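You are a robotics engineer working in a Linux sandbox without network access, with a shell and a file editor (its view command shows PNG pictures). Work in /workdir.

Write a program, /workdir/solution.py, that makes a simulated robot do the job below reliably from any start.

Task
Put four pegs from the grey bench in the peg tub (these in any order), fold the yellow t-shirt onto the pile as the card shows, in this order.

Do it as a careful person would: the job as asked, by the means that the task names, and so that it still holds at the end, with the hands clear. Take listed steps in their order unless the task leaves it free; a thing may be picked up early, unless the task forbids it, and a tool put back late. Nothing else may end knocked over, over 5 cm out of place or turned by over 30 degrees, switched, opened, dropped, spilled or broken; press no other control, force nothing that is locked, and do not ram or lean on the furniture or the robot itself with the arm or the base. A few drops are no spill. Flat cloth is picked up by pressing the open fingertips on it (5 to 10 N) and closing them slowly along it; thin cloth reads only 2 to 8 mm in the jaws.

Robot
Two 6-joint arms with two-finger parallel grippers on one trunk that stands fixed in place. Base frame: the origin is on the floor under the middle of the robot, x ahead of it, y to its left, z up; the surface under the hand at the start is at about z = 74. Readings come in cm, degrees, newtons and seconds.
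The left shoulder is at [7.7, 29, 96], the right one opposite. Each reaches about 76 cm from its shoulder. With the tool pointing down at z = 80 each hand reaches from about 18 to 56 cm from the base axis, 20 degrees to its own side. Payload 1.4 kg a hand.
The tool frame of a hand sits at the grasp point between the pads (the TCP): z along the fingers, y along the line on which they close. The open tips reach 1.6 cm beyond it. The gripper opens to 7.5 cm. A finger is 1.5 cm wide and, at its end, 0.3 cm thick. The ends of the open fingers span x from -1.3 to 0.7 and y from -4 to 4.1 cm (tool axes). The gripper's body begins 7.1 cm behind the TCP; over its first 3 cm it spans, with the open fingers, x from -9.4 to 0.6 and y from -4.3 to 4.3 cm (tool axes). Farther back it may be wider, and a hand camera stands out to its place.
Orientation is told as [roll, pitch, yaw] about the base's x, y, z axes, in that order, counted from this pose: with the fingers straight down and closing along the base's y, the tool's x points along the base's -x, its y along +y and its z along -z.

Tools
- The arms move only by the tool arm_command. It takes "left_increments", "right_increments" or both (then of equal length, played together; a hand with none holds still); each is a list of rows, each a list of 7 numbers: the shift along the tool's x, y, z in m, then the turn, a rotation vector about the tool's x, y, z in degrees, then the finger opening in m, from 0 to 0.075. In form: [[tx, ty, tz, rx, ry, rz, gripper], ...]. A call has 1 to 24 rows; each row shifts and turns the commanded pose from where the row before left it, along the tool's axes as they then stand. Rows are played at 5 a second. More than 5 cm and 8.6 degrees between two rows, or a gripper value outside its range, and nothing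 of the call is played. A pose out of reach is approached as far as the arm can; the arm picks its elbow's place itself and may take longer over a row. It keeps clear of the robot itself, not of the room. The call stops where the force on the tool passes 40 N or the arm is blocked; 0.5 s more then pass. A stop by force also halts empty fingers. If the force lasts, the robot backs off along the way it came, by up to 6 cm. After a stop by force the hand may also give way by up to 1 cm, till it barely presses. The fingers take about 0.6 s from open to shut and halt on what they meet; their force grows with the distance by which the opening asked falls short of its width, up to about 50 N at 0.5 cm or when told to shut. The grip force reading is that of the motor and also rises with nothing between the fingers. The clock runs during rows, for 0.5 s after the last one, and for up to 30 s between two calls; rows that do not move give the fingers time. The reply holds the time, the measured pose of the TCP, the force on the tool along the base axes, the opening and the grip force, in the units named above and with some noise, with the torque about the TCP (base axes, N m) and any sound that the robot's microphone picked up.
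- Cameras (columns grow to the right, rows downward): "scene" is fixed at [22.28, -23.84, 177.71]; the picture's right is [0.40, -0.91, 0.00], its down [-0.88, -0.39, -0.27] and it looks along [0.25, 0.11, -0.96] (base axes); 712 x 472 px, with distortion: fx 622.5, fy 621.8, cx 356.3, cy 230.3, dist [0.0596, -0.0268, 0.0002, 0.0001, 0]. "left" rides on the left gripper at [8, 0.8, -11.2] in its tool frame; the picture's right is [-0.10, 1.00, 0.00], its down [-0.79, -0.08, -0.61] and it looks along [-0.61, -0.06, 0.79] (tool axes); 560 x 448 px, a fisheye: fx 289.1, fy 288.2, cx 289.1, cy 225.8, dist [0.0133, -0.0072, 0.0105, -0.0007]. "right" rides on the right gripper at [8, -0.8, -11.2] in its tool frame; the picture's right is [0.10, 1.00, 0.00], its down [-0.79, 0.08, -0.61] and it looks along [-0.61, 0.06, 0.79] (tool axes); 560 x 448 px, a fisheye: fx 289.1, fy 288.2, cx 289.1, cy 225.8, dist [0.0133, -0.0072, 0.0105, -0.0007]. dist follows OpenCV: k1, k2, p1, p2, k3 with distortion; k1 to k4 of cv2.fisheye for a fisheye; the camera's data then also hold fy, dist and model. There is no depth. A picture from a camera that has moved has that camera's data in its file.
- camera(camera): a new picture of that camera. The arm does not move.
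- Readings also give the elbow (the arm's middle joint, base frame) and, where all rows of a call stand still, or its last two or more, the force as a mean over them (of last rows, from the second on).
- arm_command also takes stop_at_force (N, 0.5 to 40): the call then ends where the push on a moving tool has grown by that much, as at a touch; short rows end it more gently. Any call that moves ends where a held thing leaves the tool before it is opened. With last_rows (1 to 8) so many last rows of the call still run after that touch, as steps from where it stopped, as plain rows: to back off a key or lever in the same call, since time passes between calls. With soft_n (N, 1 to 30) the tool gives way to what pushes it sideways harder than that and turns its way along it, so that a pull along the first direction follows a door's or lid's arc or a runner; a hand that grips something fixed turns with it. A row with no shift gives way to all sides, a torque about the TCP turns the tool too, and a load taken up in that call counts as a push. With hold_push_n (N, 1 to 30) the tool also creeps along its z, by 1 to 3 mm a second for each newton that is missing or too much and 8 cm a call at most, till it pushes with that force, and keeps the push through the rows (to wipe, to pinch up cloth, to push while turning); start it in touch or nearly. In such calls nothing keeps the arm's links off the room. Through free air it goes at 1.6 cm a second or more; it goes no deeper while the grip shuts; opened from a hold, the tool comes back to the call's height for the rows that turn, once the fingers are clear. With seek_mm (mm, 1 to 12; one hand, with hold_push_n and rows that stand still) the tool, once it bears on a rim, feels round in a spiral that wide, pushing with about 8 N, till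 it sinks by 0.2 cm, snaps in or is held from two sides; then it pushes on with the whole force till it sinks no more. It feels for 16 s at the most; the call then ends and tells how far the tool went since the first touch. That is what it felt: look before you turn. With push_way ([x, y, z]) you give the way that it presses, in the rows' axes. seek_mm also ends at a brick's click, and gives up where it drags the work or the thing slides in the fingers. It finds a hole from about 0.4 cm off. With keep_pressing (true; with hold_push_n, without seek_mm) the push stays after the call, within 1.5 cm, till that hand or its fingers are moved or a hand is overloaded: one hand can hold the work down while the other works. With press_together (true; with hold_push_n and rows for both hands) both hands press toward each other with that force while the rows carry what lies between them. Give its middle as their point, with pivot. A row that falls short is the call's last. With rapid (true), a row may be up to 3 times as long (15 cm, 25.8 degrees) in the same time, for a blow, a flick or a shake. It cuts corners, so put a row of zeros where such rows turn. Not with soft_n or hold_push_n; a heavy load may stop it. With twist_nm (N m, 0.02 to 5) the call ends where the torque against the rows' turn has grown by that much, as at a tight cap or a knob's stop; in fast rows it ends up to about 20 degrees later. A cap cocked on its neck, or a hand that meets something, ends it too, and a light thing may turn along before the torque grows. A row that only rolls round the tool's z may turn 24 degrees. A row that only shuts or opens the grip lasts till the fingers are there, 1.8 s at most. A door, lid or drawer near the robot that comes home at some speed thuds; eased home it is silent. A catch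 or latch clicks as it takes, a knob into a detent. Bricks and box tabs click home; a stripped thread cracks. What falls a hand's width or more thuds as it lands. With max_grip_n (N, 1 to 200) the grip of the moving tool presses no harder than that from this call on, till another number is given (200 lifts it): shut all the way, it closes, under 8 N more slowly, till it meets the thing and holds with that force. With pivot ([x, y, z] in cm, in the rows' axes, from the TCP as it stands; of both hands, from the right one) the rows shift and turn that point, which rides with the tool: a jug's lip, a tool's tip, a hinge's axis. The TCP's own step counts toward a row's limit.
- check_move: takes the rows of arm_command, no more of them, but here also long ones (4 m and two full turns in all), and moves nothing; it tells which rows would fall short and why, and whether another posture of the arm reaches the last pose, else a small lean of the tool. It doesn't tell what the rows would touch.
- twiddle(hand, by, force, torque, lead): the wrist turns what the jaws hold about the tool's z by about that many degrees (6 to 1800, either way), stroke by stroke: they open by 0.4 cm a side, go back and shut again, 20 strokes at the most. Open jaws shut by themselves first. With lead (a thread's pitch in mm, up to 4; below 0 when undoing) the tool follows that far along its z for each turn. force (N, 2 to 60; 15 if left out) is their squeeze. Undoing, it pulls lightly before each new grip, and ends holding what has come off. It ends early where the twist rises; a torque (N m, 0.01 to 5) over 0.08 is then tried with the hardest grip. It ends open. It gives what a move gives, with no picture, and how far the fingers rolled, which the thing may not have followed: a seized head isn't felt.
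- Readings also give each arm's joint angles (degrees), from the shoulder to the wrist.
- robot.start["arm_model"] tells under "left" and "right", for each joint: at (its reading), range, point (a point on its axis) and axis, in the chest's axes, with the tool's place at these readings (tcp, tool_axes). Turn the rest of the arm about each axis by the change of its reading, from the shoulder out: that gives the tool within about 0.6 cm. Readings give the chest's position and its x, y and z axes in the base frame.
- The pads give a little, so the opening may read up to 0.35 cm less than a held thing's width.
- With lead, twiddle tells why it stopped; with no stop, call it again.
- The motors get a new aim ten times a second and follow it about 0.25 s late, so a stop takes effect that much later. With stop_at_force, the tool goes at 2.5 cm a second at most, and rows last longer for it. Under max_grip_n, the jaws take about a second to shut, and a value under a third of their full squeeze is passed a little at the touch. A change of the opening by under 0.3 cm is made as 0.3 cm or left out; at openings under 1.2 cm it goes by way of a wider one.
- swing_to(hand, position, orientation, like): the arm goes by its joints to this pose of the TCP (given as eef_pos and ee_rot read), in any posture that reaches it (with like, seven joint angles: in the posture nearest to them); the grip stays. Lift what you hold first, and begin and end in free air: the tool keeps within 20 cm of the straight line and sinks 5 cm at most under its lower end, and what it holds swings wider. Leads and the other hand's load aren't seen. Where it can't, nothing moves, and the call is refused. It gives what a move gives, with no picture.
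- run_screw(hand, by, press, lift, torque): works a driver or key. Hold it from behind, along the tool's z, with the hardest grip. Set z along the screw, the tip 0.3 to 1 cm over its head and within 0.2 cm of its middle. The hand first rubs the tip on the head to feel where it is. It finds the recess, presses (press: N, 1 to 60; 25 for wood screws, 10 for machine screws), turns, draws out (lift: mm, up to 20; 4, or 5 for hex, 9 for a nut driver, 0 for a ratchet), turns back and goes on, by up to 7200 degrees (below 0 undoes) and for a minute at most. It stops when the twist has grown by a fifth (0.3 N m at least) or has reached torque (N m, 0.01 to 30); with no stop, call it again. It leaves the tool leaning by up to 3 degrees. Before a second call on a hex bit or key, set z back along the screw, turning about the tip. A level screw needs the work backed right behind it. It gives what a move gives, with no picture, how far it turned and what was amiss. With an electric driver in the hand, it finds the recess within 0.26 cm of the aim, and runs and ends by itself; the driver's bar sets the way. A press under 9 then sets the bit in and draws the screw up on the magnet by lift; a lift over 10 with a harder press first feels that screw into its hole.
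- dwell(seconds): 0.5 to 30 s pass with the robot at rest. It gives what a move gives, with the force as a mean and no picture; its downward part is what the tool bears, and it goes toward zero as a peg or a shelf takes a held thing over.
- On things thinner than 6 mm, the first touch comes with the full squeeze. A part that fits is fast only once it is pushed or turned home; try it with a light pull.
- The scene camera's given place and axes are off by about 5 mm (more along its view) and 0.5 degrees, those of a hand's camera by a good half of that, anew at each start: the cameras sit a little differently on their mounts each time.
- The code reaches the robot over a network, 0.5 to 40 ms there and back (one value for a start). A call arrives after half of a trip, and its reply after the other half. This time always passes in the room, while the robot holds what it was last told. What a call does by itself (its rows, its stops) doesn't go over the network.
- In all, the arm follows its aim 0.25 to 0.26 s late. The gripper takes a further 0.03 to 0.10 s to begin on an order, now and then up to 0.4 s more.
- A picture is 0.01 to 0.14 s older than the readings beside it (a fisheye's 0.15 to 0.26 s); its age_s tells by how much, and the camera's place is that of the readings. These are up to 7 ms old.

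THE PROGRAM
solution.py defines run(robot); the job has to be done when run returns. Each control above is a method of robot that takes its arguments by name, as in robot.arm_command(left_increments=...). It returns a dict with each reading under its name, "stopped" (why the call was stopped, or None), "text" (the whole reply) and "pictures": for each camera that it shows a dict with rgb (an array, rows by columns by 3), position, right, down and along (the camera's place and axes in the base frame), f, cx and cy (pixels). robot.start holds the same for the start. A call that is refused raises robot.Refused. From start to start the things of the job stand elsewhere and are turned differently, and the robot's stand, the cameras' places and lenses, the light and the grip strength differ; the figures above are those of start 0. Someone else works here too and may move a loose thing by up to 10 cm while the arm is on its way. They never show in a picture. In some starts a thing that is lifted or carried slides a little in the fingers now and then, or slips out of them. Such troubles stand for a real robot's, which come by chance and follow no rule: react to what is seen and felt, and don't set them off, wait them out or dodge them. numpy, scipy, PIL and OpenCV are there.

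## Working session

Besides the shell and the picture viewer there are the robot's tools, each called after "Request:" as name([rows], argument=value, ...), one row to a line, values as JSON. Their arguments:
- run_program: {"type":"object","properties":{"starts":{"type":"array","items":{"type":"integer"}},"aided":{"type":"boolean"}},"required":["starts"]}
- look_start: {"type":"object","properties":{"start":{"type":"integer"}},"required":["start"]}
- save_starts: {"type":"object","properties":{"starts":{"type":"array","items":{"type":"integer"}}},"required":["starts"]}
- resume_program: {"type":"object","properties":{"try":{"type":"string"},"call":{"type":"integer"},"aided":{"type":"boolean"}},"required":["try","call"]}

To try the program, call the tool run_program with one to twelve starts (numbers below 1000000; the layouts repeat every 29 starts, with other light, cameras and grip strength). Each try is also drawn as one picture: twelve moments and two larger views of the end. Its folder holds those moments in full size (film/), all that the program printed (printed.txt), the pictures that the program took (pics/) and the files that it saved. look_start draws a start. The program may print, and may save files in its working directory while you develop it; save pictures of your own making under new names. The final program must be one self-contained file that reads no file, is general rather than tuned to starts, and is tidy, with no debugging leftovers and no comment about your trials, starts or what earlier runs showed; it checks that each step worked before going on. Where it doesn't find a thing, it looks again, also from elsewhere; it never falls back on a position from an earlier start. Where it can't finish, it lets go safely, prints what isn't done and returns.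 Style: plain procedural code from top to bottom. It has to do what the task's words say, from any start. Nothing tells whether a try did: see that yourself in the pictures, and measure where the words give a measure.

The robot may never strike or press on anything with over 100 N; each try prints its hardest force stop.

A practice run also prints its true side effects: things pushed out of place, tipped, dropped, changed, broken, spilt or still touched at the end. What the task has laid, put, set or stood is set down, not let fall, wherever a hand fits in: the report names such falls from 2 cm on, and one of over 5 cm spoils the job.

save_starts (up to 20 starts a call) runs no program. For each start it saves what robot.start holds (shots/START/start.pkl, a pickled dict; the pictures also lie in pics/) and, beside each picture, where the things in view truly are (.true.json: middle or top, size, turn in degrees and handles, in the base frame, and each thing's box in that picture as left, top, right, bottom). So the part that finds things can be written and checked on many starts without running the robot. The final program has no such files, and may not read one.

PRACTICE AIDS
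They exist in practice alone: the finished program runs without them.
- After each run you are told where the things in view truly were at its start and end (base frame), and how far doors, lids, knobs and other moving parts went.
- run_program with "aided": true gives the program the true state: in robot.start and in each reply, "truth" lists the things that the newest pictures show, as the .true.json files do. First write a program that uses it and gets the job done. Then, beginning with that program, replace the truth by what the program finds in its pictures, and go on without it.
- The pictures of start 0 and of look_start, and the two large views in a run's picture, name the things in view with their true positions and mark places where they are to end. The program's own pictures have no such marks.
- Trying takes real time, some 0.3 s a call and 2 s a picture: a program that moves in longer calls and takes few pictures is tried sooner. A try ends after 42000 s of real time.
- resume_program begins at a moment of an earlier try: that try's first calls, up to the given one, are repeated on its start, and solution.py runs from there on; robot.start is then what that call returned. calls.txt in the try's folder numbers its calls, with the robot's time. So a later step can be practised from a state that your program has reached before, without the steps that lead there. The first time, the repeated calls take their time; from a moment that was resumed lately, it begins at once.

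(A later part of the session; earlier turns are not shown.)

```bash
cd /workdir; cat src/d_pegs.py
```

```text
# ---------------------------------------------------------------- the pegs and their tub

def drop_ways(hand, held, axes, yaw, count, shift=(0, 1.1), solver=tilted):
    """Postures over the tub and in it that lay the peg level, for grips with the TCP this far from under the peg."""
    facing = bearing(hand, state["tub"])
    spot = at(placed(vec(shift) * (1, (-1) ** count), state["tub"], facing)[0], BENCH + (1.7 if count else 0.8))
    spin = turned(UP * (facing - yaw)[..., None])
    tcp = spot + (spin @ held[..., None])[..., 0]
    return np.stack([solver(hand, tcp + height * UP, spin @ axes) for height in (5, 0)], -2)


def grip_places(pegs):
    """The three best places for the pads on the first of these pegs, clear of the others, and their costs."""
    (peg, angle), *others = pegs
    shift, aside = choices((0, 1.3, -1.3, 2.4, -2.4), (0, 0.7, -0.7))
    pads = placed(np.stack([shift, aside], 1), peg, angle)
    cost = 6 * abs(shift) + 15 * abs(aside)
    tips = placed(np.stack(choices((-0.7, 0.7), (-2, 2)), 1), pads, angle)
    for other in others:
        spine = placed(np.stack(choices(np.linspace(-3.2, 3.2, 9), 0), 1), *other)
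        cost += 40 * short_of(norm(tips[:, :, None] - spine).min((1, 2)), 1.6)
    best = np.argsort(cost)[:3]
    return pads[best], cost[best]


def plan_peg(hand, pegs, count):
    """The cost of the best grip on the first peg, postures over and at it, the opening, and the grip for drop_ways."""
    peg, angle = pegs[0]
    flip, twist, lean, side, which = choices((0, 180), (0, 15, -15, 30, -30, 45, -45), np.arange(-48, 49, 4),
                                             (0, 10, -10, 20, -20), range(3))
    pads, cost = (values[which.astype(int)] for values in grip_places(pegs))
    yaw = angle + flip + twist
    axes = turned(at(unit(yaw), 0) * side[:, None]) @ tool(yaw, lean)
    opening = PEG_OPENING + 0.05 * abs(twist)
    tcp = at(pads - axes[:, :2, 2], BENCH + 0.3 + tip_drop(axes, opening))
    held = tcp - at(peg + ((pads - peg) @ unit(angle + 90))[:, None] * unit(angle + 90), BENCH)
    ways = np.concatenate([np.stack([solve(hand, tcp + height * UP, axes) for height in (4, 0)], 1),
                           drop_ways(hand, held, axes, yaw, count, solver=solve)], 1)
    on_cloth = np.max([depth(state["shirt"])[cell(pads + way * unit(yaw + 90))] for way in (-2, 2)], 0)
    cost += 0.6 * abs(twist) + 0.3 * abs(lean) + 1.2 * abs(side) + 10 * np.clip(on_cloth + 1, 0, 2)
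    cost += 15 * short_of(headroom(hand, ways).min(1), 0.5) + 0.5 * short_of(ways[..., 2], 45).max(1)
    best = np.nan_to_num(cost, nan=np.inf).argmin()
    return np.nan_to_num(cost[best], nan=np.inf), ways[best, :2], opening[best], (held[best], axes[best], yaw[best])


def pegs_near(place):
    """A finder for the peg that lies at a place, followed by the others in view."""
    def find(view):
        pegs = sorted(find_pegs(view) + find_pegs(view, pairs=True), key=lambda peg: norm(peg[0] - place))
        return pegs if pegs and norm(pegs[0][0] - place) < 3 else None
    return find


def stow_peg(peg, count):
    """Take the peg that was seen here and lay it in the tub, which holds so many already."""
    hand = min(HANDS, key=lambda hand: plan_peg(hand, [peg], count)[0] - 20 * (hand == state.get("peg_hand")))
    state["peg_hand"] = hand
    pegs = seek(hand, pegs_near(peg[0]), peg[0], "a peg")
    cost, (over, down), opening, held = plan_peg(hand, pegs, count)
    log("peg", hand, *pegs[0], cost, [t["centre"] for t in true("peg") if norm(t["centre"][:2] - peg[0]) < 3])  #dev
    if cost > 190:
        raise Trouble("a peg is out of reach")
    travel({hand: over}, opening=opening)
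    move({hand: [down]}, step=2, rest=1)
    grip([hand], 0)
    if width(hand) < 1.0:
        grip([hand], opening)
        press({hand: shifted(hand, down, -1.1 * UP)}, 0.9)
        down = shifted(hand, aim_joints(hand), UP)
        move({hand: [down]})
        grip([hand], 0)
    log("took", width(hand), lag(hand))  #dev
    if not 1.0 < width(hand) < 3.6:
        raise Trouble("a peg was missed")
    move({hand: [over]})
    try:
        state["tub"] = seek(hand, find_tub, state["tub"], "the tub")
        log("tub", state["tub"], width(hand), [t["centre"] for t in true("peg tub")])  #dev
        map_things()
        above, inside = drop_ways(hand, *held, count)
        if width(hand) < 1.0 or np.isnan([above, inside]).any():
            raise Trouble("a peg could not be brought to the tub")
        travel({hand: above})
    except Trouble:
        if width(hand) > 1.0:
            travel({hand: over})
            move({hand: [down]}, step=2)
        raise
    for shift in ((0, -1.1), (-1.2, 0), (1.2, 0), (0, 2.2), None):
        move({hand: [inside]}, step=2, rest=2)
        log("drop", lag(hand))  #dev
        if lag(hand)[2] < 1.2 or shift is None:
            break
        ways = drop_ways(hand, *held, count, shift)
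        if not np.isnan(ways).any():
            move({hand: [above]}, {hand: ways[:1]})
            above, inside = ways
    grip([hand], width(hand) + 0.9, rest=1)
    move({hand: [above]}, step=3)


def loose_pegs(views, pairs=False, times=2):
    """The pegs that these pictures show on the bench at least so many times, those seen most often first."""
    seen = [peg for view in views for peg in find_pegs(view, pairs) if state["free_of_tub"][cell(peg[0])] > -1]
    pegs = []
    while seen:
        groups = [[other for other in seen if norm(other[0] - peg[0]) < 2] for peg in seen]
        best = max(range(len(seen)), key=lambda k: len(groups[k]))
        if len(groups[best]) >= times:
            pegs.append(seen[best])
        seen = [peg for peg in seen if norm(peg[0] - seen[best][0]) >= 2]
    return pegs


def stow_pegs(views):
    """Put the pegs in the tub, and look again till none is left on the bench."""
    count = 0
    for again in range(6):
        pegs = loose_pegs(views)
        if count < PEGS and not pegs:
            pegs = loose_pegs(views, pairs=True) or loose_pegs(views, times=1)
        log("pegs", count, *[peg[0] for peg in pegs])  #dev
        if count >= PEGS and not pegs:
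            return
        count = min(count, max(PEGS - len(pegs), 0))
        for peg in pegs:
            try:
                stow_peg(peg, count)
                count += 1
            except Trouble as trouble:
                log("trouble", trouble)  #dev
                let_go()
        tub = state["tub"]
        views = sweep("left", (25, -10, -45)) + sweep("right", (50, 15, -20) if again % 2 else (35, 0))
        views += views_of(nearest_hand(tub), tub, ((100, 0, 0), (100, 60, 0)))
    raise Trouble("not all four pegs are in the tub")


def plan_slide(hand, goal):
    """Postures that hold the tub by its rim on its way to this place: on the bench, just off it, and over it."""
    round_by, flip, side, lean = choices(np.arange(0, 360, 15), (90, -90), (0, 10, 20), np.arange(-48, 49, 6))
    axes = turned(at(unit(round_by + 90), 0) * side[:, None]) @ tool(round_by + flip, lean)
    rim = at((TUB_RADIUS - 0.3) * unit(round_by), BENCH + TUB_HEIGHT - 1.2) - 0.5 * axes[..., 2]
    tcp = at(np.linspace(state["tub"], goal, 5), 0) + rim[:, None]
    ways = np.stack([solve(hand, tcp + height * UP, axes[:, None]) for height in (0, 0.7, 5)], 1)
    able = ~np.isnan(ways).any((1, 2, 3))
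    cost = (0.5 * abs(lean) + abs(side - 6) + np.clip(40 - ways[..., 2], 0, None).max((1, 2)))[able]
    cost[headroom(hand, ways[able]).min((1, 2)) < 0.3] = np.inf
    return ways[able][cost.argmin()] if np.isfinite(cost).any() else None


def slide_tub(goals, costs):
    """Take the tub by its rim to the cheapest of these places that it can go to."""
    room = np.minimum(state["free_of_tub"], -depth(state["shirt"]))[cell(np.linspace(state["tub"], goals, 12, axis=1))]
    clear = room.min(1) > min(room[0, 0], TUB_RADIUS + 1) - 1
    options = [(costs[k] + 0.1 * far, hand, goals[k]) for k in np.flatnonzero(clear) for hand in HANDS
               for far in [max(norm(place - BASE[hand][:2]) for place in (goals[k], state["tub"]))] if far < 71]
    for _, hand, goal in sorted(options, key=lambda option: option[0])[:40]:
        if plan_slide(hand, goal) is not None:
            state["tub"] = seek(hand, find_tub, state["tub"], "the tub")
            ways = plan_slide(hand, goal)
            if ways is not None:
                break
    else:
        raise Trouble("the tub has no free way")
    down, carried, over = ways
    travel({hand: over[0]}, opening=3.2)
    move({hand: down[:1]}, step=2, rest=1)
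    grip([hand], 0, rest=2, max_grip_n=20)
    log("rim", hand, width(hand), state["tub"], goal, down[0])  #dev
    try:
        move({hand: carried[:1]}, {hand: carried[1:]}, {hand: [(down[-1] + carried[-1]) / 2]}, step=2.5, rest=1)
    finally:
        grip([hand], 2, rest=1, max_grip_n=200)
        state["tub"] = state["tub"] + (aim_point(hand) - pose_of(hand, down[0])[0])[:2]
        rise([hand], 6)
        map_things()
        state["tub"] = seek(hand, find_tub, state["tub"], "the tub")
        map_things()


def clear_tub_from(area):
    """Set the tub aside, away from the pile, if it stands near this area."""
    away = -depth(area)
    far = np.min([norm(GRID - BASE[hand][:2]) for hand in HANDS], 0)
    cost = 0.1 * norm(GRID - state["home"]) - 0.15 * norm(GRID - state["pile"][:2]) - np.minimum(away, 20)
    cost += 0.6 * short_of(-far, -60) + 2 * short_of(-far, -67) + short_of(far, 28) + 1.5 * short_of(away, TUB_RADIUS + 6)
    goals = GRID[::4, ::4][state["free_of_tub"][::4, ::4] > TUB_RADIUS + 1.5]
    for _ in range(2):
        better = goals[cost[cell(goals)] < cost[cell(state["tub"])] - 3]
        if away[cell(state["tub"])] > TUB_RADIUS + 7 or not len(better):
            return
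        try:
            slide_tub(better, cost[cell(better)])
        except Trouble as trouble:
            log("trouble", trouble)  #dev
            return


def put_tub_back():
    goals = np.vstack([state["home"], GRID[::8, ::8][state["free_of_tub"][::8, ::8] > TUB_RADIUS + 1]])
    for attempt in range(5):
        state["tub"] = seek(nearest_hand(state["tub"]), find_tub, state["tub"], "the tub")
        off = norm(state["tub"] - state["home"])
        if off < 2.5 + 0.5 * attempt:
            return
        better = goals[norm(goals - state["home"]) < off - 1]
        slide_tub(better, norm(better - state["home"]))
    raise Trouble("the tub is not back in its place")
```

```bash
cd /workdir; cat src/g_pile.py
```

```text
# ---------------------------------------------------------------- the pile

def plan_turn(fold, collar, surface, pile):
    """Postures for both hands: over the shirt's fold, on it, up to a pile's far edge, and down onto that pile."""
    middle, angle, length = pile[:2], pile[2], pile[3]
    inward, height = np.array([[-1.6, 23], [-1.6, 16.5], [4.4, 11.5], [10.4, 7], [16.4, 2.6], [length - 1.6, 1.2]]).T
    lay = at(middle + (length / 2 - inward[:, None]) * unit(angle), state["pile_top"] + height)
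    back, height = np.array([[1.1, 4], [1.1, 0.3 - PRESS], [2, 6], [4, 13], [6, 20], [7, lay[0, 2] - surface]]).T
    lift = at(fold + back[:, None] * unit(collar), surface + height)
    path = np.concatenate([lift, np.linspace(lift[-1], lay[0], 5)[1:], lay[1:]])
    ahead = angle + wrap(collar - angle, 180)
    spin, tilt = (np.interp(np.arange(len(path)), (5, 9, 13), values)[:, None]
                  for values in (vec(0, 1, 1) * (angle - ahead), (0, 0.55, 1)))
    flip, lean, last_tilt = choices((90, -90), np.arange(0, state["most_lean"] + 1, 5), (45, 35, 25))
    ways, costs = {}, {}
    for hand, side in zip(HANDS, (1, -1)):
        axes = tool(ahead + flip, lean, ahead - 90 * side)[:, None]
        axes = turned(UP * spin) @ turned(at(unit(ahead - 90), 0) * tilt * last_tilt[:, None, None]) @ axes
        tips = path[:, :2] + 6.5 * side * unit(ahead + 90 + spin[:, 0])
        tcp = at(tips - 1.6 * axes[..., :2, 2], path[:, 2] + tip_drop(axes, 0))
        ways[hand] = np.concatenate([solve(hand, tcp[:, :2], axes[:, :2]), tilted(hand, tcp[:, 2:], axes[:, 2:])], 1)
        able = headroom(hand, ways[hand]).min(1) > -0.5
        ways[hand], costs[hand] = ways[hand][able], (lean ** 2 + 20 * (45 - last_tilt))[able]
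        if not able.any():
            return None
    cost = costs["left"][:, None] + costs["right"]
    for pair in zip(*np.unravel_index(np.argsort(cost, None), cost.shape)):
        best = {hand: ways[hand][k] for hand, k in zip(HANDS, pair)}
        if gap(best).min() > 2.8:
            return [{hand: best[hand][part] for hand in HANDS} for part in (slice(2), slice(2, 10), slice(10, None))]


def can_turn(fold, collar, spare):
    """Whether both hands can lay the shirt on the pile where it stands, and could if it stood this much off."""
    offs = ((0, 0, 0), (0.6, -0.8, -1.5), (0.6, -0.8, 1.5), (-1, 0, 0))
    return all(plan_turn(fold, collar, BENCH, state["pile"] + spare * vec(*off, 0, 0)) for off in offs)


def slide_postures(hand, spots, yaws, leans, height):
    """Costs and postures of the open, level fingertips at these spots: for each row of yaws, with its best leans."""
    axes = tool(yaws[..., None], leans[:, None])
    ways = solve(hand, at(spots[:, None] - 1.6 * axes[..., :2, 2], height + tip_drop(axes, WIDE)), axes)
    cost = abs(leans[:, None]) + short_of(ways[..., 2], 35) + 0.05 * abs(ways[..., 5])
    able = np.isfinite(cost)
    able[able] = headroom(hand, ways[able]) > -0.5
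    cost[~able] = np.inf
    return cost.min(2), np.take_along_axis(ways, cost.argmin(2)[..., None, None], 2)[:, :, 0]


def easiest_slide(*task):
    """The hand and the postures that take the fingertips through such spots most easily; None if there are none."""
    options = [(cost.mean(), hand, way) for hand in HANDS for cost, way in zip(*slide_postures(hand, *task))]
    cost, hand, way = min(options, key=lambda option: option[0])
    return (hand, way) if np.isfinite(cost) else None


def pushed(piles, side, far, bend):
    """Where piles (middle and heading) get to when pushed this far toward a side, turning so many degrees a cm."""
    return piles + at(far[..., None] * unit(piles[..., 2] + side + far * bend / 2), far * bend)


def push_spots(piles, side, far, bend):
    """The fingers' places and headings along such pushes, from before the touch; off the middle as the pile turns."""
    stages = pushed(piles[..., None, :], side[..., None], far[..., None] * vec(0, 0, 1, 2, 3, 4) / 4, bend[..., None])
    back = np.where(side % 180, *state["pile"][[4, 3]])[..., None] / 2 + vec(4, 0, 0, 0, 0, 0)
    headings = stages[..., 2] + side[..., None]
    return stages[..., :2] - back[..., None] * unit(headings) - bend[..., None, None] * unit(headings + 90), headings


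def unrest(piles):
    """What it is worth, in pushes, not to leave the pile at these places and headings."""
    off = piles - state["pile_home"][:3]
    return short_of(-norm(off[..., :2]), -1.5) + 0.12 * short_of(-abs(off[..., 2]), -8)


def pushes_from(piles):
    """About how many pushes it takes to bring the pile home from these places and headings."""
    steps = (piles - PILE_PLACES[0, 0, 0] - UP * state["pile_home"][2]) / (2, 2, 6)
    return ndimage.map_coordinates(state["pushes"], np.moveaxis(steps, -1, 0), order=1, cval=20)


def map_pushes():
    """Work out that number for every place and heading, from the pushes that the hands can make."""
    map_things(clothes=0)
    spots = GRID[6::12, 6::12]
    able = [np.isfinite(slide_postures(hand, spots.reshape(-1, 2), vec((way + 180,), (way,)), PUSH_LEANS, BENCH)[0])
            for way in range(0, 360, 15) for hand in HANDS]
    able = np.packbits(np.reshape(able, (24, 4, *spots.shape[:2])), 1)[:, 0]
    map_things()
    piles = PILE_PLACES + UP * state["pile_home"][2]
    rim = cell(placed(PILE_RIM, piles[..., :2], piles[..., 2]))
    bench = covered(np.vstack([outline(state["bench"]), placed(PILE_RIM, state["pile_home"][:2], state["pile_home"][2])]))
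    things = (state["card"] > 0) | (norm(GRID - state["tub"]) < TUB_RADIUS)
    risk = short_of(-depth(things)[rim], 2).max(-1) + 0.5 * short_of(depth(bench)[rim], 0).max(-1)
    pushes = []
    for push in np.stack(choices(range(0, 360, 90), (2.5, 6, 12), range(-3, 4)), 1)[..., None]:
        spots, headings = push_spots(piles, *push)
        rows, columns = cell(spots)
        can = able[np.rint(headings / 15).astype(int) % 24, rows // 12, np.minimum(columns // 12, able.shape[2] - 1)]
        can = (np.bitwise_and.reduce(can, -1) > 0) & (risk < 4)
        pushes.append((can, pushed(piles[can], *push), 1 + 0.06 * push[2] ** 2))
    least = np.minimum(unrest(piles), 20)
    for _ in range(12):
        state["pushes"] = ndimage.gaussian_filter(least + risk.clip(0, 4), 0.55)
        for can, goals, cost in pushes:
            least[can] = np.minimum(least[can], cost + pushes_from(goals))


def plan_dock(fold, collar):
    """A near place and heading for the pile at which both hands can lay the shirt on it, with some to spare."""
    pile = state["pile"]
    middle, angle = sampled(np.arange(-40, 41, 5.0), 40000)
    shares = np.linspace(0.2, 1, 5)[:, None]
    way = pile[:2] + (middle - pile[:2]) * shares[..., None], pile[2] + (angle - pile[2]) * shares
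    way = cell(placed(PILE_RIM, *way))
    room = -depth(state["shirt"] | (state["card"] > 0) | (norm(GRID - state["tub"]) < TUB_RADIUS))[way].max((0, 2))
    hang = placed(vec((13, 6.5), (17, 10), (17, -10)), middle, angle)
    pushes = pushes_from(at(middle, angle))
    cost = norm(middle - pile[:2]) + 0.2 * abs(angle - pile[2]) + 5 * pushes + 3 * short_of(room, 3.5)
    cost += 3 * short_of(depth(state["bench"])[way][-1], 2.5).max(1) + 3 * short_of(middle[:, 0], 43 + 0.15 * abs(angle))
    cost += 0.5 * state["card"][cell(hang)].max(1) + 5 * short_of(-norm(hang[:, 0] - BASE["left"][:2]), -73)
    try:
        for state["most_lean"], most_pushes in ((40, 7), (55, 30)):
            untried = (pushes < most_pushes) & (room > 0.5)
            for _ in range(200):
                if not untried.any():
                    break
                best = np.where(untried, cost, np.inf).argmin()
                state["pile"] = np.r_[middle[best], angle[best], pile[3:]]
                map_things()
                if can_turn(fold, collar, 2):
                    log("dock", middle[best], angle[best], cost[best], pushes[best], state["most_lean"])  #dev
                    return state["pile"][:3]
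                untried &= (norm(middle - middle[best]) > 2.5) | (abs(angle - angle[best]) > 7)
    finally:
        state["pile"] = pile
        map_things()
    raise Trouble("there is no place where both hands reach the pile")


def drag_pile(shift, spin):
    """Press on the pile and draw it this far over the bench, turning it by this much; then look where it is.

    The farther out the arm works, the more it gives, and so the deeper it is told to go.
    """
    middle, shares = state["pile"][:2], np.linspace(0, 1, 5)
    yaw, sign = choices(np.arange(-180, 180, 10), (1, -1))
    for nearer in (0, 2, 4):
        spots = middle - nearer * unit(bearing(nearest_hand(middle), middle)) + shift * shares[:, None]
        slide = easiest_slide(spots, yaw[:, None] + spin * shares, sign[:, None] * np.arange(0, 54, 3.0),
                              state["pile_top"] - DRAG_PRESS)
        if slide:
            break
    else:
        raise Trouble("the pile is out of reach")
    hand, way = slide
    park(OTHER[hand])
    travel({hand: shifted(hand, way[0], 5 * UP)}, opening=WIDE)
    deep = DRAG_PRESS * np.clip((norm(spots - BASE[hand][:2]) / 48) ** 2.3, 1, 2.3)
    way = shifted(hand, way, UP * (DRAG_PRESS - deep[:, None]))
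    try:
        press({hand: way[0]}, deep[0])
        move({hand: shifted(hand, way[1:], aim_point(hand) - pose_of(hand, way[0])[0])}, step=2, rest=1)
    except Trouble as trouble:
        log("trouble", trouble)  #dev
        shift = shift / 2
    log("dragged", hand, middle, shift, spin, lag(hand))  #dev
    rise([hand], 6)
    state["pile"] = seek(nearest_hand(middle + shift), find_pile, middle + shift, "the pile")
    tell("slid")  #dev
    map_things()


def fetch_pile(fold, collar):
    """Draw the pile to a place where both hands can lay the shirt on it, and from which it can be pushed home."""
    map_pushes()
    state["most_lean"] = 40
    if can_turn(fold, collar, 0.3):
        return
    goal = plan_dock(fold, collar)
    for attempt in range(10):
        off = goal - state["pile"][:3]
        drag_pile(unit(heading(off)) * min(norm(off[:2]) + 1.8, 16), np.clip(1.2 * off[2], -20, 20))
        pushes, planned = pushes_from(np.array([state["pile"][:3], goal]))
        if pushes < planned + 2 + attempt / 2 and can_turn(fold, collar, 0.3):
            return
        if norm((goal - state["pile"][:3]) * (1, 1, 0.3)) < 1.5:
            goal = plan_dock(fold, collar)
    raise Trouble("the pile could not be drawn within reach")


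def see_stack():
    """The cells of the shirt that lies on the pile, but for its thin ends."""
    state["shirt"] = norm(GRID - state["pile"][:2]) < 5
    see_shirt(state["pile_top"] + 1.5)
    tell("stack")  #dev
    return opened(state["shirt"], 2)


def put_on_pile(fold, collar):
    """Hang the shirt from the corners of its fold and lay it on the pile, which turns it over; again if it lies off."""
    surface, target = BENCH, state["pile"].copy()
    for _ in range(3):
        planned = plan_turn(fold, collar, surface, target)
        if not planned:
            break
        plans, over, down = planned
        approach(plans, 4, surface + 1.2)
        pinch(plans, 4)
        move(over, step=3, rest=3)
        state["robot"].camera(camera="scene")  #dev
        move(down, step=2.2, rest=1)
        log("laid", *[lag(h) for h in HANDS], *[width(h) for h in HANDS])  #dev
        grip(HANDS, 2.2, rest=1)
        back_off(dict.fromkeys(HANDS, at(-4 * unit(target[2]), 2.5)), 6)
        middle, angle = state["pile"][:2], state["pile"][2]
        off = np.percentile((GRID[see_stack()] - middle) @ unit(angle + vec(0, 90)).T, (3, 97), axis=0).mean(0)
        surface, place = state["pile_top"], placed(off[None], middle, angle)[0]
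        fold, collar = find_fold(place - 11 * unit(angle), angle)
        log("off", off, collar - angle, lies_neat())  #dev
        if norm(off) + 0.1 * abs(collar - angle) < 2.4:
            return
        target[:3] -= 0.8 * np.clip(np.r_[place - middle, collar - angle], (-3, -3, -8), (3, 3, 8))
    if surface == BENCH:
        raise Trouble("the folded shirt cannot be brought to the pile")


def plan_push():
    """Hand, postures and last heading of the best push toward home, and where it takes the pile; None if none helps."""
    pile = state["pile"][:3]
    side, far, bend = choices(range(0, 360, 90), np.arange(2, 14.5), np.arange(-3, 3.1, 0.5))
    goals, (spots, headings) = pushed(pile, side, far, bend), push_spots(pile, side, far, bend)
    cost = 1 + 0.06 * bend ** 2 + pushes_from(goals)
    for best in np.argsort(cost)[:(cost < min(unrest(pile), 19)).sum()]:
        slide = easiest_slide(spots[best], headings[best] + vec((180,), (0,)), PUSH_LEANS, BENCH)
        if slide:
            return *slide, headings[best, -1], goals[best]


def follow_pile(shape):
    """Find the pile by the shirt on it, whose cells have this shape in the pile's own axes."""
    map_things()
    stack = see_stack()
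    turns = np.arange(-15, 15.5)
    angles = state["pile"][2] + turns
    middles = placed(-shape.mean(0)[None], GRID[stack].mean(0), angles)[:, 0]
    best = (0.06 * (turns / 15) ** 2 - stack[cell(placed(shape, middles, angles))].mean(1)).argmin()
    state["pile"] = np.r_[middles[best], angles[best], state["pile"][3:]]
    log("pile now", state["pile"])  #dev


def push_pile_home():
    """Push the pile, with the shirt on it, by the edge of its lowest shirt back to where it stood."""
    shape = (GRID[opened(state["shirt"], 2)] - state["pile"][:2]) @ unit(state["pile"][2] + vec(0, 90)).T
    state["heap"], higher = 8, 0
    for _ in range(12):
        map_things(clothes=0)
        planned = plan_push()
        map_things()
        if not planned:
            break
        hand, way, ahead, goal = planned
        park(OTHER[hand])
        travel({hand: shifted(hand, way[0], 8 * UP)}, opening=WIDE)
        try:
            move({hand: shifted(hand, way[:1], higher * UP)}, step=2.5, rest=1)
            move({hand: shifted(hand, way[1:], UP * (higher + min(abs(lag(hand)[2]), 0.6)))}, step=2, rest=1)
            state["pile"] = np.r_[goal, state["pile"][3:]]
        except Trouble as trouble:
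            log("trouble", trouble)  #dev
            higher = min(higher + 0.3, 0.6)
        log("pushed", hand, way[0], ahead, goal, lag(hand))  #dev
        back_off({hand: at(-3.5 * unit(ahead), 1)}, 8)
        follow_pile(shape)
    if unrest(state["pile"][:3]) > 3:
        raise Trouble("the pile is not back in its place")


# ---------------------------------------------------------------- the job

def run(robot):
    robot = Counted(robot)  #dev
    wake(robot)
    steps = ["put the pegs in the tub", "fold the shirt", "lay the shirt on the pile", "put the pile and the tub back"]
    try:
        views = get_to_know()
        state.update(home=state["tub"], pile_home=state["pile"].copy())
        checkpoint("known")  #dev
        stow_pegs(views)
        steps.pop(0)
        state["spread"] = hem, collar = plan_spread()
        clear_tub_from(work_area(hem, collar))
        state["heap"] = 0
        map_things()
        checkpoint("pegs")  #dev
        fold, collar = fold_shirt()
        steps.pop(0)
        fetch_pile(fold, collar)
        checkpoint("docked")  #dev
        put_on_pile(fold, collar)
        checkpoint("pile")  #dev
        steps.pop(0)
        push_pile_home()
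        put_tub_back()
        steps.pop(0)
        for hand in HANDS:
            park(hand)
    except (Trouble, robot.Refused) as trouble:
        log(traceback.format_exc())  #dev
        let_go()
        print(f"Stopped, as {trouble}. Not done: {'; '.join(steps)}.")
    except Exception:  #dev
        log(traceback.format_exc())  #dev
    pickle.dump(state.get("views"), open("views.pkl", "wb"))  #dev
```

```bash
cd /workdir; cat src/b_sight.py src/c_bench.py
```

```text
# ---------------------------------------------------------------- seeing

def frame_of(picture):
    return np.stack([picture["right"], picture["down"], picture["along"]], 1)


def snapshot(hand):
    """A picture from a hand once it has come to rest, with the motor angles at which it was taken."""
    for _ in range(8):
        before = read_pose(hand)[0]
        state["reply"] = state["robot"].dwell(seconds=0.5)
        if norm(read_pose(hand)[0] - before) < 0.08:
            break
    if norm(lag(hand)) > 1.8:
        log("lagging", hand, lag(hand), aim_joints(hand), read_joints(hand))  #dev
        state["adrift"].add(hand)
    reply = state["robot"].camera(camera=hand)
    state["truth"] = reply.get("truth")  #dev
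    picture = reply["pictures"][hand]
    place, frame = state["mount"][hand]
    axes = frame_of(picture) @ frame.T
    motors = solve(hand, picture["position"] - axes @ place, axes, limited=False)
    hidden = SHUT_FINGERS if width(hand) < 1.2 else OPEN_FINGERS
    view = dict(picture, hand=hand, motors=motors, hidden=hidden, other=read_joints(OTHER[hand]))
    state.setdefault("views", []).append(dict(view, rgb=None, truth=state["truth"], ncall=CALLS[0]))  #dev
    return view


def lens(view):
    """Where the camera truly was, and its axes."""
    hand = view["hand"]
    tcp, axes = pose_of(hand, view["motors"] + state["offsets"][hand])
    place, frame = state["mount"][hand]
    return tcp + axes @ place, axes @ frame @ turned(state["skew"][hand])


def pixels(view, points):
    place, frame = lens(view)
    local = (points - place) @ frame
    side = norm(local[..., :2]) + 1e-9
    angle = np.minimum(np.arctan2(side, local[..., 2]), 1.3)
    spread = angle * np.polyval([*view["dist"][::-1], 1], angle ** 2)
    return local[..., :2] * (spread / side)[..., None] * (view["f"], view["fy"]) + (view["cx"], view["cy"])


def clear_field(view):
    """The part of a picture that shows the room and not the robot."""
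    clear = np.zeros(view["rgb"].shape[:2], np.uint8)
    cv2.circle(clear, (int(view["cx"]), int(view["cy"])), int(view["f"] * 1.04), 1, -1)
    cv2.fillPoly(clear, [view["hidden"]], 0)
    middles = balls(OTHER[view["hand"]], view["other"])
    for pixel, size in zip(pixels(view, middles), (BALL_RADII + 3) / norm(middles - lens(view)[0])):
        cv2.circle(clear, tuple(pixel.astype(int).tolist()), int(min(size, 1) * view["f"]), 0, -1)
    return cv2.erode(clear, np.ones((5, 5)), borderValue=0)


def is_grey(colours):
    red, green, blue = np.moveaxis(colours, -1, 0)
    return (abs(red - blue) < 0.11) & (abs(red - green) < 0.075)


def top_view(view, z):
    """A picture laid on the grid at this height, and how well each cell is seen.

    The colours are logarithms, with the bench at zero. Highlights are stretched, as the camera clips them.
    """
    place = lens(view)[0]
    points = at(GRID, z)
    where = pixels(view, points).astype(np.float32)
    colours = cv2.remap(view["rgb"].astype(np.float32), where, None, cv2.INTER_LINEAR)
    colours = np.log(colours + 8 * np.maximum(colours - 244, 0) + 4)
    colours = cv2.GaussianBlur(colours, (0, 0), 0.6) - state["tint"][view["hand"]]
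    over_plate = place + (points - place) * (place[2] - PLATE[2]) / (place[2] - z)
    seen = (cv2.remap(clear_field(view), where, None, cv2.INTER_NEAREST) > 0) & ~on_plate(over_plate)
    distance = norm(points - place)
    quality = seen * (place[2] - z) / distance * (30 / np.maximum(distance, 30)) ** 2
    grey = colours[is_grey(colours) & (quality > 0.15), 1]
    return colours - (np.percentile(grey, 40) if len(grey) else np.log(130)), quality


def mosaic(views, z):
    """One top view made of the best parts of several pictures."""
    colours, quality = top_view(views[0], z)
    for view in views[1:]:
        more, better = top_view(view, z)
        colours = np.where((better > quality)[..., None], more, colours)
        quality = np.maximum(quality, better)
    return colours, quality


def coloured(colours, name):
    red, green, blue = np.moveaxis(colours, -1, 0)
    if name == "red":
        return (red - green > 0.7) & (red - blue > 0.7)
    if name == "yellow":
        return (green - blue > 0.5) & (red > green) & (red - green < 0.6)
    if name == "green":
        return (green - red > 0.25) & (green > blue - 0.05)
    if name == "wood":
        return (red - blue > 0.26) & (red - green < 0.5) & (red > -0.7)
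    return is_grey(colours) & (abs(green) < 0.3)


def outline(mask):
    contours = cv2.findContours(mask.astype(np.uint8), cv2.RETR_EXTERNAL, cv2.CHAIN_APPROX_NONE)[0]
    columns, rows = max(contours, key=len)[:, 0].T
    return GRID[rows, columns]


def covered(corners):
    """The cells inside the convex outline of these points."""
    rows, columns = cell(corners)
    hull = cv2.convexHull(np.stack([columns, rows], 1).astype(np.int32))
    return cv2.fillPoly(np.zeros(GRID_X.shape, np.uint8), [hull], 1) > 0


def box_of(mask):
    """Middle, heading of the long side, length and breadth of the smallest rectangle round a mask."""
    middle, sides, angle = cv2.minAreaRect(outline(mask).astype(np.float32))
    return vec(*middle), angle + 90 * (sides[1] > sides[0]), max(sides) + CELL, min(sides) + CELL


def rim_of(mask, near=0.5, far=2.0):
    """The cells just round a mask."""
    return depth(mask).clip(-far, -near) == depth(mask)


def whole(mask, quality):
    return quality[rim_of(mask, 0, 0.6)].min() > 0.05


def find_tub(view):
    """The middle of the red tub, if this picture shows all of it."""
    colours, quality = top_view(view, TUB_SEEN)
    for patch in patches(closed(coloured(colours, "red") & (quality > 0), 3), 55)[:1]:
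        inside = depth(covered(outline(patch)))
        if 4.3 < inside.max() < 7 and whole(patch, quality):
            return GRID[inside > inside.max() - 0.3].mean(0)


def find_sail(view, z=PILE_SEEN):
    """The top shirt of the pile and the middle of the white sail printed on it, if this picture shows the sail."""
    colours, quality = top_view(view, z)
    for patch in patches(coloured(colours, "green") & (quality > 0), 120):
        top = opened(ndimage.binary_fill_holes(closed(patch, 2.5)), 1)
        sail = (depth(top) > 0.5) & (colours[..., 0] > 0.1) & (abs(colours[..., 0] - colours[..., 2]) < 0.2)
        if top.sum() * CELL ** 2 < 600 and 18 < sail.sum() * CELL ** 2 < 65 and whole(closed(sail, 1), quality):
            return top, GRID[sail].mean(0)


def slab_of(points):
    """Middle and heading of a patch, and how far its length and breadth are off a peg's."""
    spreads, ways = np.linalg.eigh(np.cov(points.T))
    return points.mean(0), heading(ways[:, 1]), abs(np.sqrt(12 * spreads) - (2.0, 7.9))


def find_pegs(view, pairs=False):
    """Middle and heading of each peg that lies on the bench in this picture: by itself, or else against another."""
    colours, quality = top_view(view, PEG_SEEN)
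    pegs = []
    cloth = depth(state["shirt"] if pairs else opened(coloured(colours, "yellow"), 1.2)) > -0.5
    for patch in patches(closed(coloured(colours, "wood") & ~cloth & (quality > 0), 0.4), 26 if pairs else 6):
        if patch.sum() * CELL ** 2 > (55 if pairs else 26) or not whole(patch, quality):
            continue
        points = GRID[patch]
        slabs = [slab_of(points)]
        if pairs:
            along = points @ unit(np.arange(0, 180, 10)).T
            halves = [half for share in (44, 50, 56) for half in (along > np.percentile(along, share, axis=0)).T]
            slabs = min(([slab_of(points[half]), slab_of(points[~half])] for half in halves),
                        key=lambda pair: norm(np.r_[pair[0][2], pair[1][2]]))
        bare = (is_grey(colours) | cloth & (not pairs))[rim_of(patch)].mean()
        if bare > (0.75 if pairs else 0.55) and all((off < (1.3, 1.6)).all() for _, _, off in slabs):
            pegs += [(middle, angle) for middle, angle, _ in slabs]
    return pegs


def viewpoint(hand, target, height, roll=0.0, least_tilt=0.0):
    """A posture with the TCP at this height whose camera has the target in its clear field."""
    facing = bearing(hand, target)
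    axes = tool(facing + roll, np.arange(least_tilt, 71, 5.0), facing)
    sight, place = axes @ vec(-0.2, 0, 0.98), axes @ state["mount"][hand][0]
    joints = solve(hand, at(target, BENCH) - sight * (BENCH - height - place[:, 2:]) / sight[:, 2:] - place, axes)
    joints = joints[leeway(hand, joints) > 2]
    return joints[0] if len(joints) else None


def look_from(hand, joints):
    travel({hand: joints}, opening=0, rest=2)
    return snapshot(hand)


# ---------------------------------------------------------------- getting to know the bench and the arms

def learn_tint(views):
    """Take the bench round the tub and the shirt for grey."""
    found = []
    for view in views:
        colours, quality = top_view(view, BENCH)
        for patch in patches((coloured(colours, "red") | coloured(colours, "yellow")) & (quality > 0.12), 50):
            found.append(np.median(colours[rim_of(patch, 2, 8) & (quality > 0)], 0))
    found = [tint - tint[1] for tint in found if abs(tint - tint[1]).max() < 0.27]
    if found:
        state["tint"][views[0]["hand"]] += np.median(found, 0)
    return bool(found)


def sight_lines(views):
    """Match the pegs, the tub and the sail between pictures: their places, and each picture's rays to them."""
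    sightings = []
    for view in views:
        tub, sail = find_tub(view), find_sail(view)
        points = [at(middle, PEG_SEEN) for middle, _ in find_pegs(view)]
        points += [] if tub is None else [at(tub, TUB_SEEN)]
        sightings.append((view, np.reshape(points, (-1, 3)), None if sail is None else at(sail[1], PILE_SEEN)))
    sails = [sail for _, _, sail in sightings if sail is not None]
    counts = np.array([len(points) for _, points, _ in sightings])
    if (counts > 1).sum() < 4 or not sails:
        raise Trouble("the pegs, the tub and the pile were not seen well enough")
    marks = sightings[np.where(counts > 5, 0, counts).argmax()][1]
    lines = []
    for view, points, sail in sightings:
        matches = [] if sail is None else [(sail, len(marks))]
        if len(points) > 1:
            shifts = (marks[:, None] - points).reshape(-1, 3) * (1, 1, 0)
            misses = norm((marks[:, None] - points - shifts[:, None, None]) * (1, 1, 9))
            misses = misses[(misses.min(1).clip(0, 3).sum(1) + 0.1 * norm(shifts)).argmin()]
            matches += [(point, miss.argmin()) for point, miss in zip(points, misses.T) if miss.min() < 2.5]
        if matches:
            place, frame = lens(view)
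            lines.append((view, (np.array([m[0] for m in matches]) - place) @ frame, [m[1] for m in matches]))
    return np.vstack([marks, np.median(sails, 0)]), lines


def calibrate(views):
    """Find the errors of the joints and cameras that make all pictures agree; give the sail's place."""
    marks, lines = sight_lines(views)
    blur = np.where(marks[:, 2] == TUB_SEEN, 0.018, 0.008)
    usual = np.r_[0, TUCKED]

    def misfit(guess):
        for hand, errors in zip(HANDS, guess[:18].reshape(2, 9)):
            state["offsets"][hand], state["skew"][hand] = errors[:6].copy(), errors[6:].copy()
        places = guess[18:].reshape(-1, 3)
        misses = [guess[:18] / np.tile([2.5] * 6 + [0.5, 0.2, 0.2], 2),
                  (places - marks)[:, 2] / np.where(marks[:, 2] == PEG_SEEN, 0.02, 0.5)]
        misses += [(pose_of(hand, usual + state["offsets"][hand])[0] - pose_of(hand, usual)[0]) / 0.7 for hand in HANDS]
        for view, rays, which in lines:
            place, frame = lens(view)
            rays = rays @ frame.T
            miss = place + rays * (places[which, 2:] - place[2]) / rays[:, 2:] - places[which]
            miss = miss[:, :2] / (blur[which] * norm(rays) ** 2 / -rays[:, 2])[:, None]
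            misses.append((miss / (1 + norm(miss)[:, None] ** 2 / 6) ** 0.4).ravel())
        return np.concatenate(misses)

    fit = optimize.least_squares(misfit, np.r_[np.zeros(18), marks.ravel()], max_nfev=40)
    log("calibrated", len(lines), np.median(abs(misfit(fit.x))), fit.x[:18], fit.x[-3:])  #dev
    misfit(fit.x)
    for hand in HANDS:
        state["straightest"][hand] += 1.4 * np.clip(state["offsets"][hand][1:4].sum(), 0, 9)
    return fit.x[-3:]


def learn_bench(views):
    """Map where the bench is, and how high the card stands on it."""
    colours, quality = mosaic(views, BENCH)
    bare = (coloured(colours, "bench") | coloured(colours, "yellow")) & (quality > 0.02)
    bare = patches(closed(opened(closed(bare, 0.3), 1.5), 3), 1000)
    if not bare:
        raise Trouble("the bench was not made out")
    state["card"] = np.zeros(GRID_X.shape)
    printed = is_grey(colours) & (abs(colours[..., 1]) > 0.3) & (quality > 0.02) & (norm(GRID) > 45)
    shirts = closed(opened(coloured(colours, "yellow") | coloured(colours, "green"), 2.5), 3)
    for card in patches(closed(opened(closed(printed & (depth(shirts) < -1.5), 2.5), 3), 8), 300)[:1]:
        inward = heading(GRID[card].mean(0)) + np.arange(-25, 46)
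        front = np.percentile(GRID[card][::5] @ unit(inward).T, 0.5, axis=0) + np.arange(-1, 8, CELL)[:, None]
        feet = placed(np.stack(choices(0, np.arange(-90, 90)), 1), front[..., None] * unit(inward), inward)
        behind, before = (card[cell(feet + side * unit(inward)[:, None])].sum(-1) for side in (0.6, -0.6))
        row, column = np.unravel_index((behind - before).argmax(), front.shape)
        behind = GRID @ unit(inward[column]) - front[row, column]
        state["card"] = np.clip(CARD_SLOPE * behind, 0, 28) * (depth(card) > -2)
    state["bench"] = ndimage.binary_fill_holes(bare[0]) & (state["card"] == 0)


def find_pile(view):
    """Middle and collar's heading, length and breadth of the pile's top shirt, if this picture shows its full size.

    The points of its collar stand out beyond the outline that is found.
    """
    found = find_sail(view, state["pile_top"])
    if found:
        middle, angle, length, breadth = box_of(found[0])
        log("pile", middle, angle, length, breadth)  #dev
        if 20 < length < 23.5 and 16.6 < breadth < 19.5:
            angle = wrap(angle + 180 * ((found[1] - middle) @ unit(angle) > 0))
            return np.r_[middle + 0.3 * unit(angle), angle, length, breadth]


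def map_things(clothes=1):
    """Bring the maps of heights, with or without the clothes, and of the bench's free places up to date."""
    middle, (angle, length, breadth) = state["pile"][:2], state["pile"][2:]
    along, across = (abs((GRID - middle) @ unit(angle + turn)) for turn in (0, 90))
    pile = (along < length / 2 + 1) & (across < breadth / 2 + 1)
    tub = norm(GRID - state["tub"]) < TUB_RADIUS + 0.5
    set_heights(BENCH + np.max([state["card"], tub * TUB_HEIGHT, clothes * pile * (state["pile_top"] - BENCH),
                                clothes * state["shirt"] * state["heap"]], 0))
    state["free_of_tub"] = depth(state["bench"] & ~pile)
    state["free"] = depth(state["bench"] & ~pile & ~tub)
    state["obstacles"] = -depth(pile | (state["card"] > 0))


def sweep(hand, facings):
    """Pictures of the bench from a near and a far place in each of these directions."""
    park(OTHER[hand])
    stands = [tilted(hand, at(BASE[hand][:2] + far * unit(facing), z), tool(facing, tilt))
              for facing in facings for far, z, tilt in ((25, 103, 6), (46, 101, 20))]
    return [look_from(hand, joints) for joints in stands if leeway(hand, joints) > 0]


def views_of(hand, target, stands):
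    """Pictures of a place, taken one at a time from each (height, roll, tilt) that the hand can take."""
    park(OTHER[hand])
    for stand in stands:
        joints = viewpoint(hand, target, *stand)
        if joints is not None:
            yield look_from(hand, joints)


def nearest_hand(xy):
    return min(HANDS, key=lambda hand: norm(xy - BASE[hand][:2]))


def seek(hand, find, place, what):
    """Look at a place, from elsewhere if need be, till this finder sees its thing."""
    for view in views_of(hand, place, ((96, 0, 0), (104, 0, 0), (98, 50, 0), (98, -50, 0), (112, 0, 20))):
        found = find(view)
        if found is not None:
            return found
    raise Trouble(f"{what} was not found")


def sails_in(views):
    return [found[1] for found in map(find_sail, views) if found]


def get_to_know():
    """Survey the bench, calibrate the arms, find the tub, the pile and the shirt; give the pictures taken."""
    views = []
    for hand, facings, more in (("right", (-50, -5, 40), (70,)), ("left", (5, -40), (45, -70))):
        seen = sweep(hand, facings)
        if not learn_tint(seen):
            seen += sweep(hand, more)
            if not learn_tint(seen):
                raise Trouble("the bench was not found")
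        views += seen
    sails = sails_in(views)
    if not sails or min(sail[0] for sail in sails) < 25:
        views += sweep("right", (-90,))
        sails = sails_in(views)
    pegs = [middle for view in views for middle, _ in find_pegs(view)]
    if not sails or not pegs:
        raise Trouble("the pile and the pegs were not both found")

    stands = ((100, 0, 0), (90, 70, 0), (100, 50, 15), (108, 0, 30), (100, -50, 15), (90, -70, 0), (88, 0, 20))
    close = []
    for hand in HANDS:
        close += views_of(hand, np.median(pegs, 0), stands)
        learn_tint([view for view in views + close if view["hand"] == hand])
    over_pile = list(views_of(nearest_hand(sails[0]), np.median(sails, 0), stands))
    sail = calibrate(views + close + over_pile)
    learn_bench(views)

    colours, quality = mosaic(views, BENCH + 2)
    near_bench = (depth(closed(state["bench"], 12)) > 0) & (state["card"] == 0) & (quality > 0.05)
    tub, shirt = (patches(coloured(colours, name) & near_bench, 50) for name in ("red", "yellow"))
    if not tub or not shirt:
        raise Trouble("the tub and the shirt were not both found")
    place = GRID[tub[0]].mean(0)
    state["bench"] |= (depth(tub[0]) > -4) & (state["card"] == 0)
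    state.update(shirt=shirt[0], heap=6, pile_top=sail[2])
    piles = [pile for pile in map(find_pile, over_pile) if pile is not None]
    state["pile"] = np.median(piles, 0) if piles else seek(nearest_hand(sail[:2]), find_pile, sail[:2], "the pile")
    state["tub"] = seek(nearest_hand(place), find_tub, place, "the tub")
    map_things()
    return views + close
```

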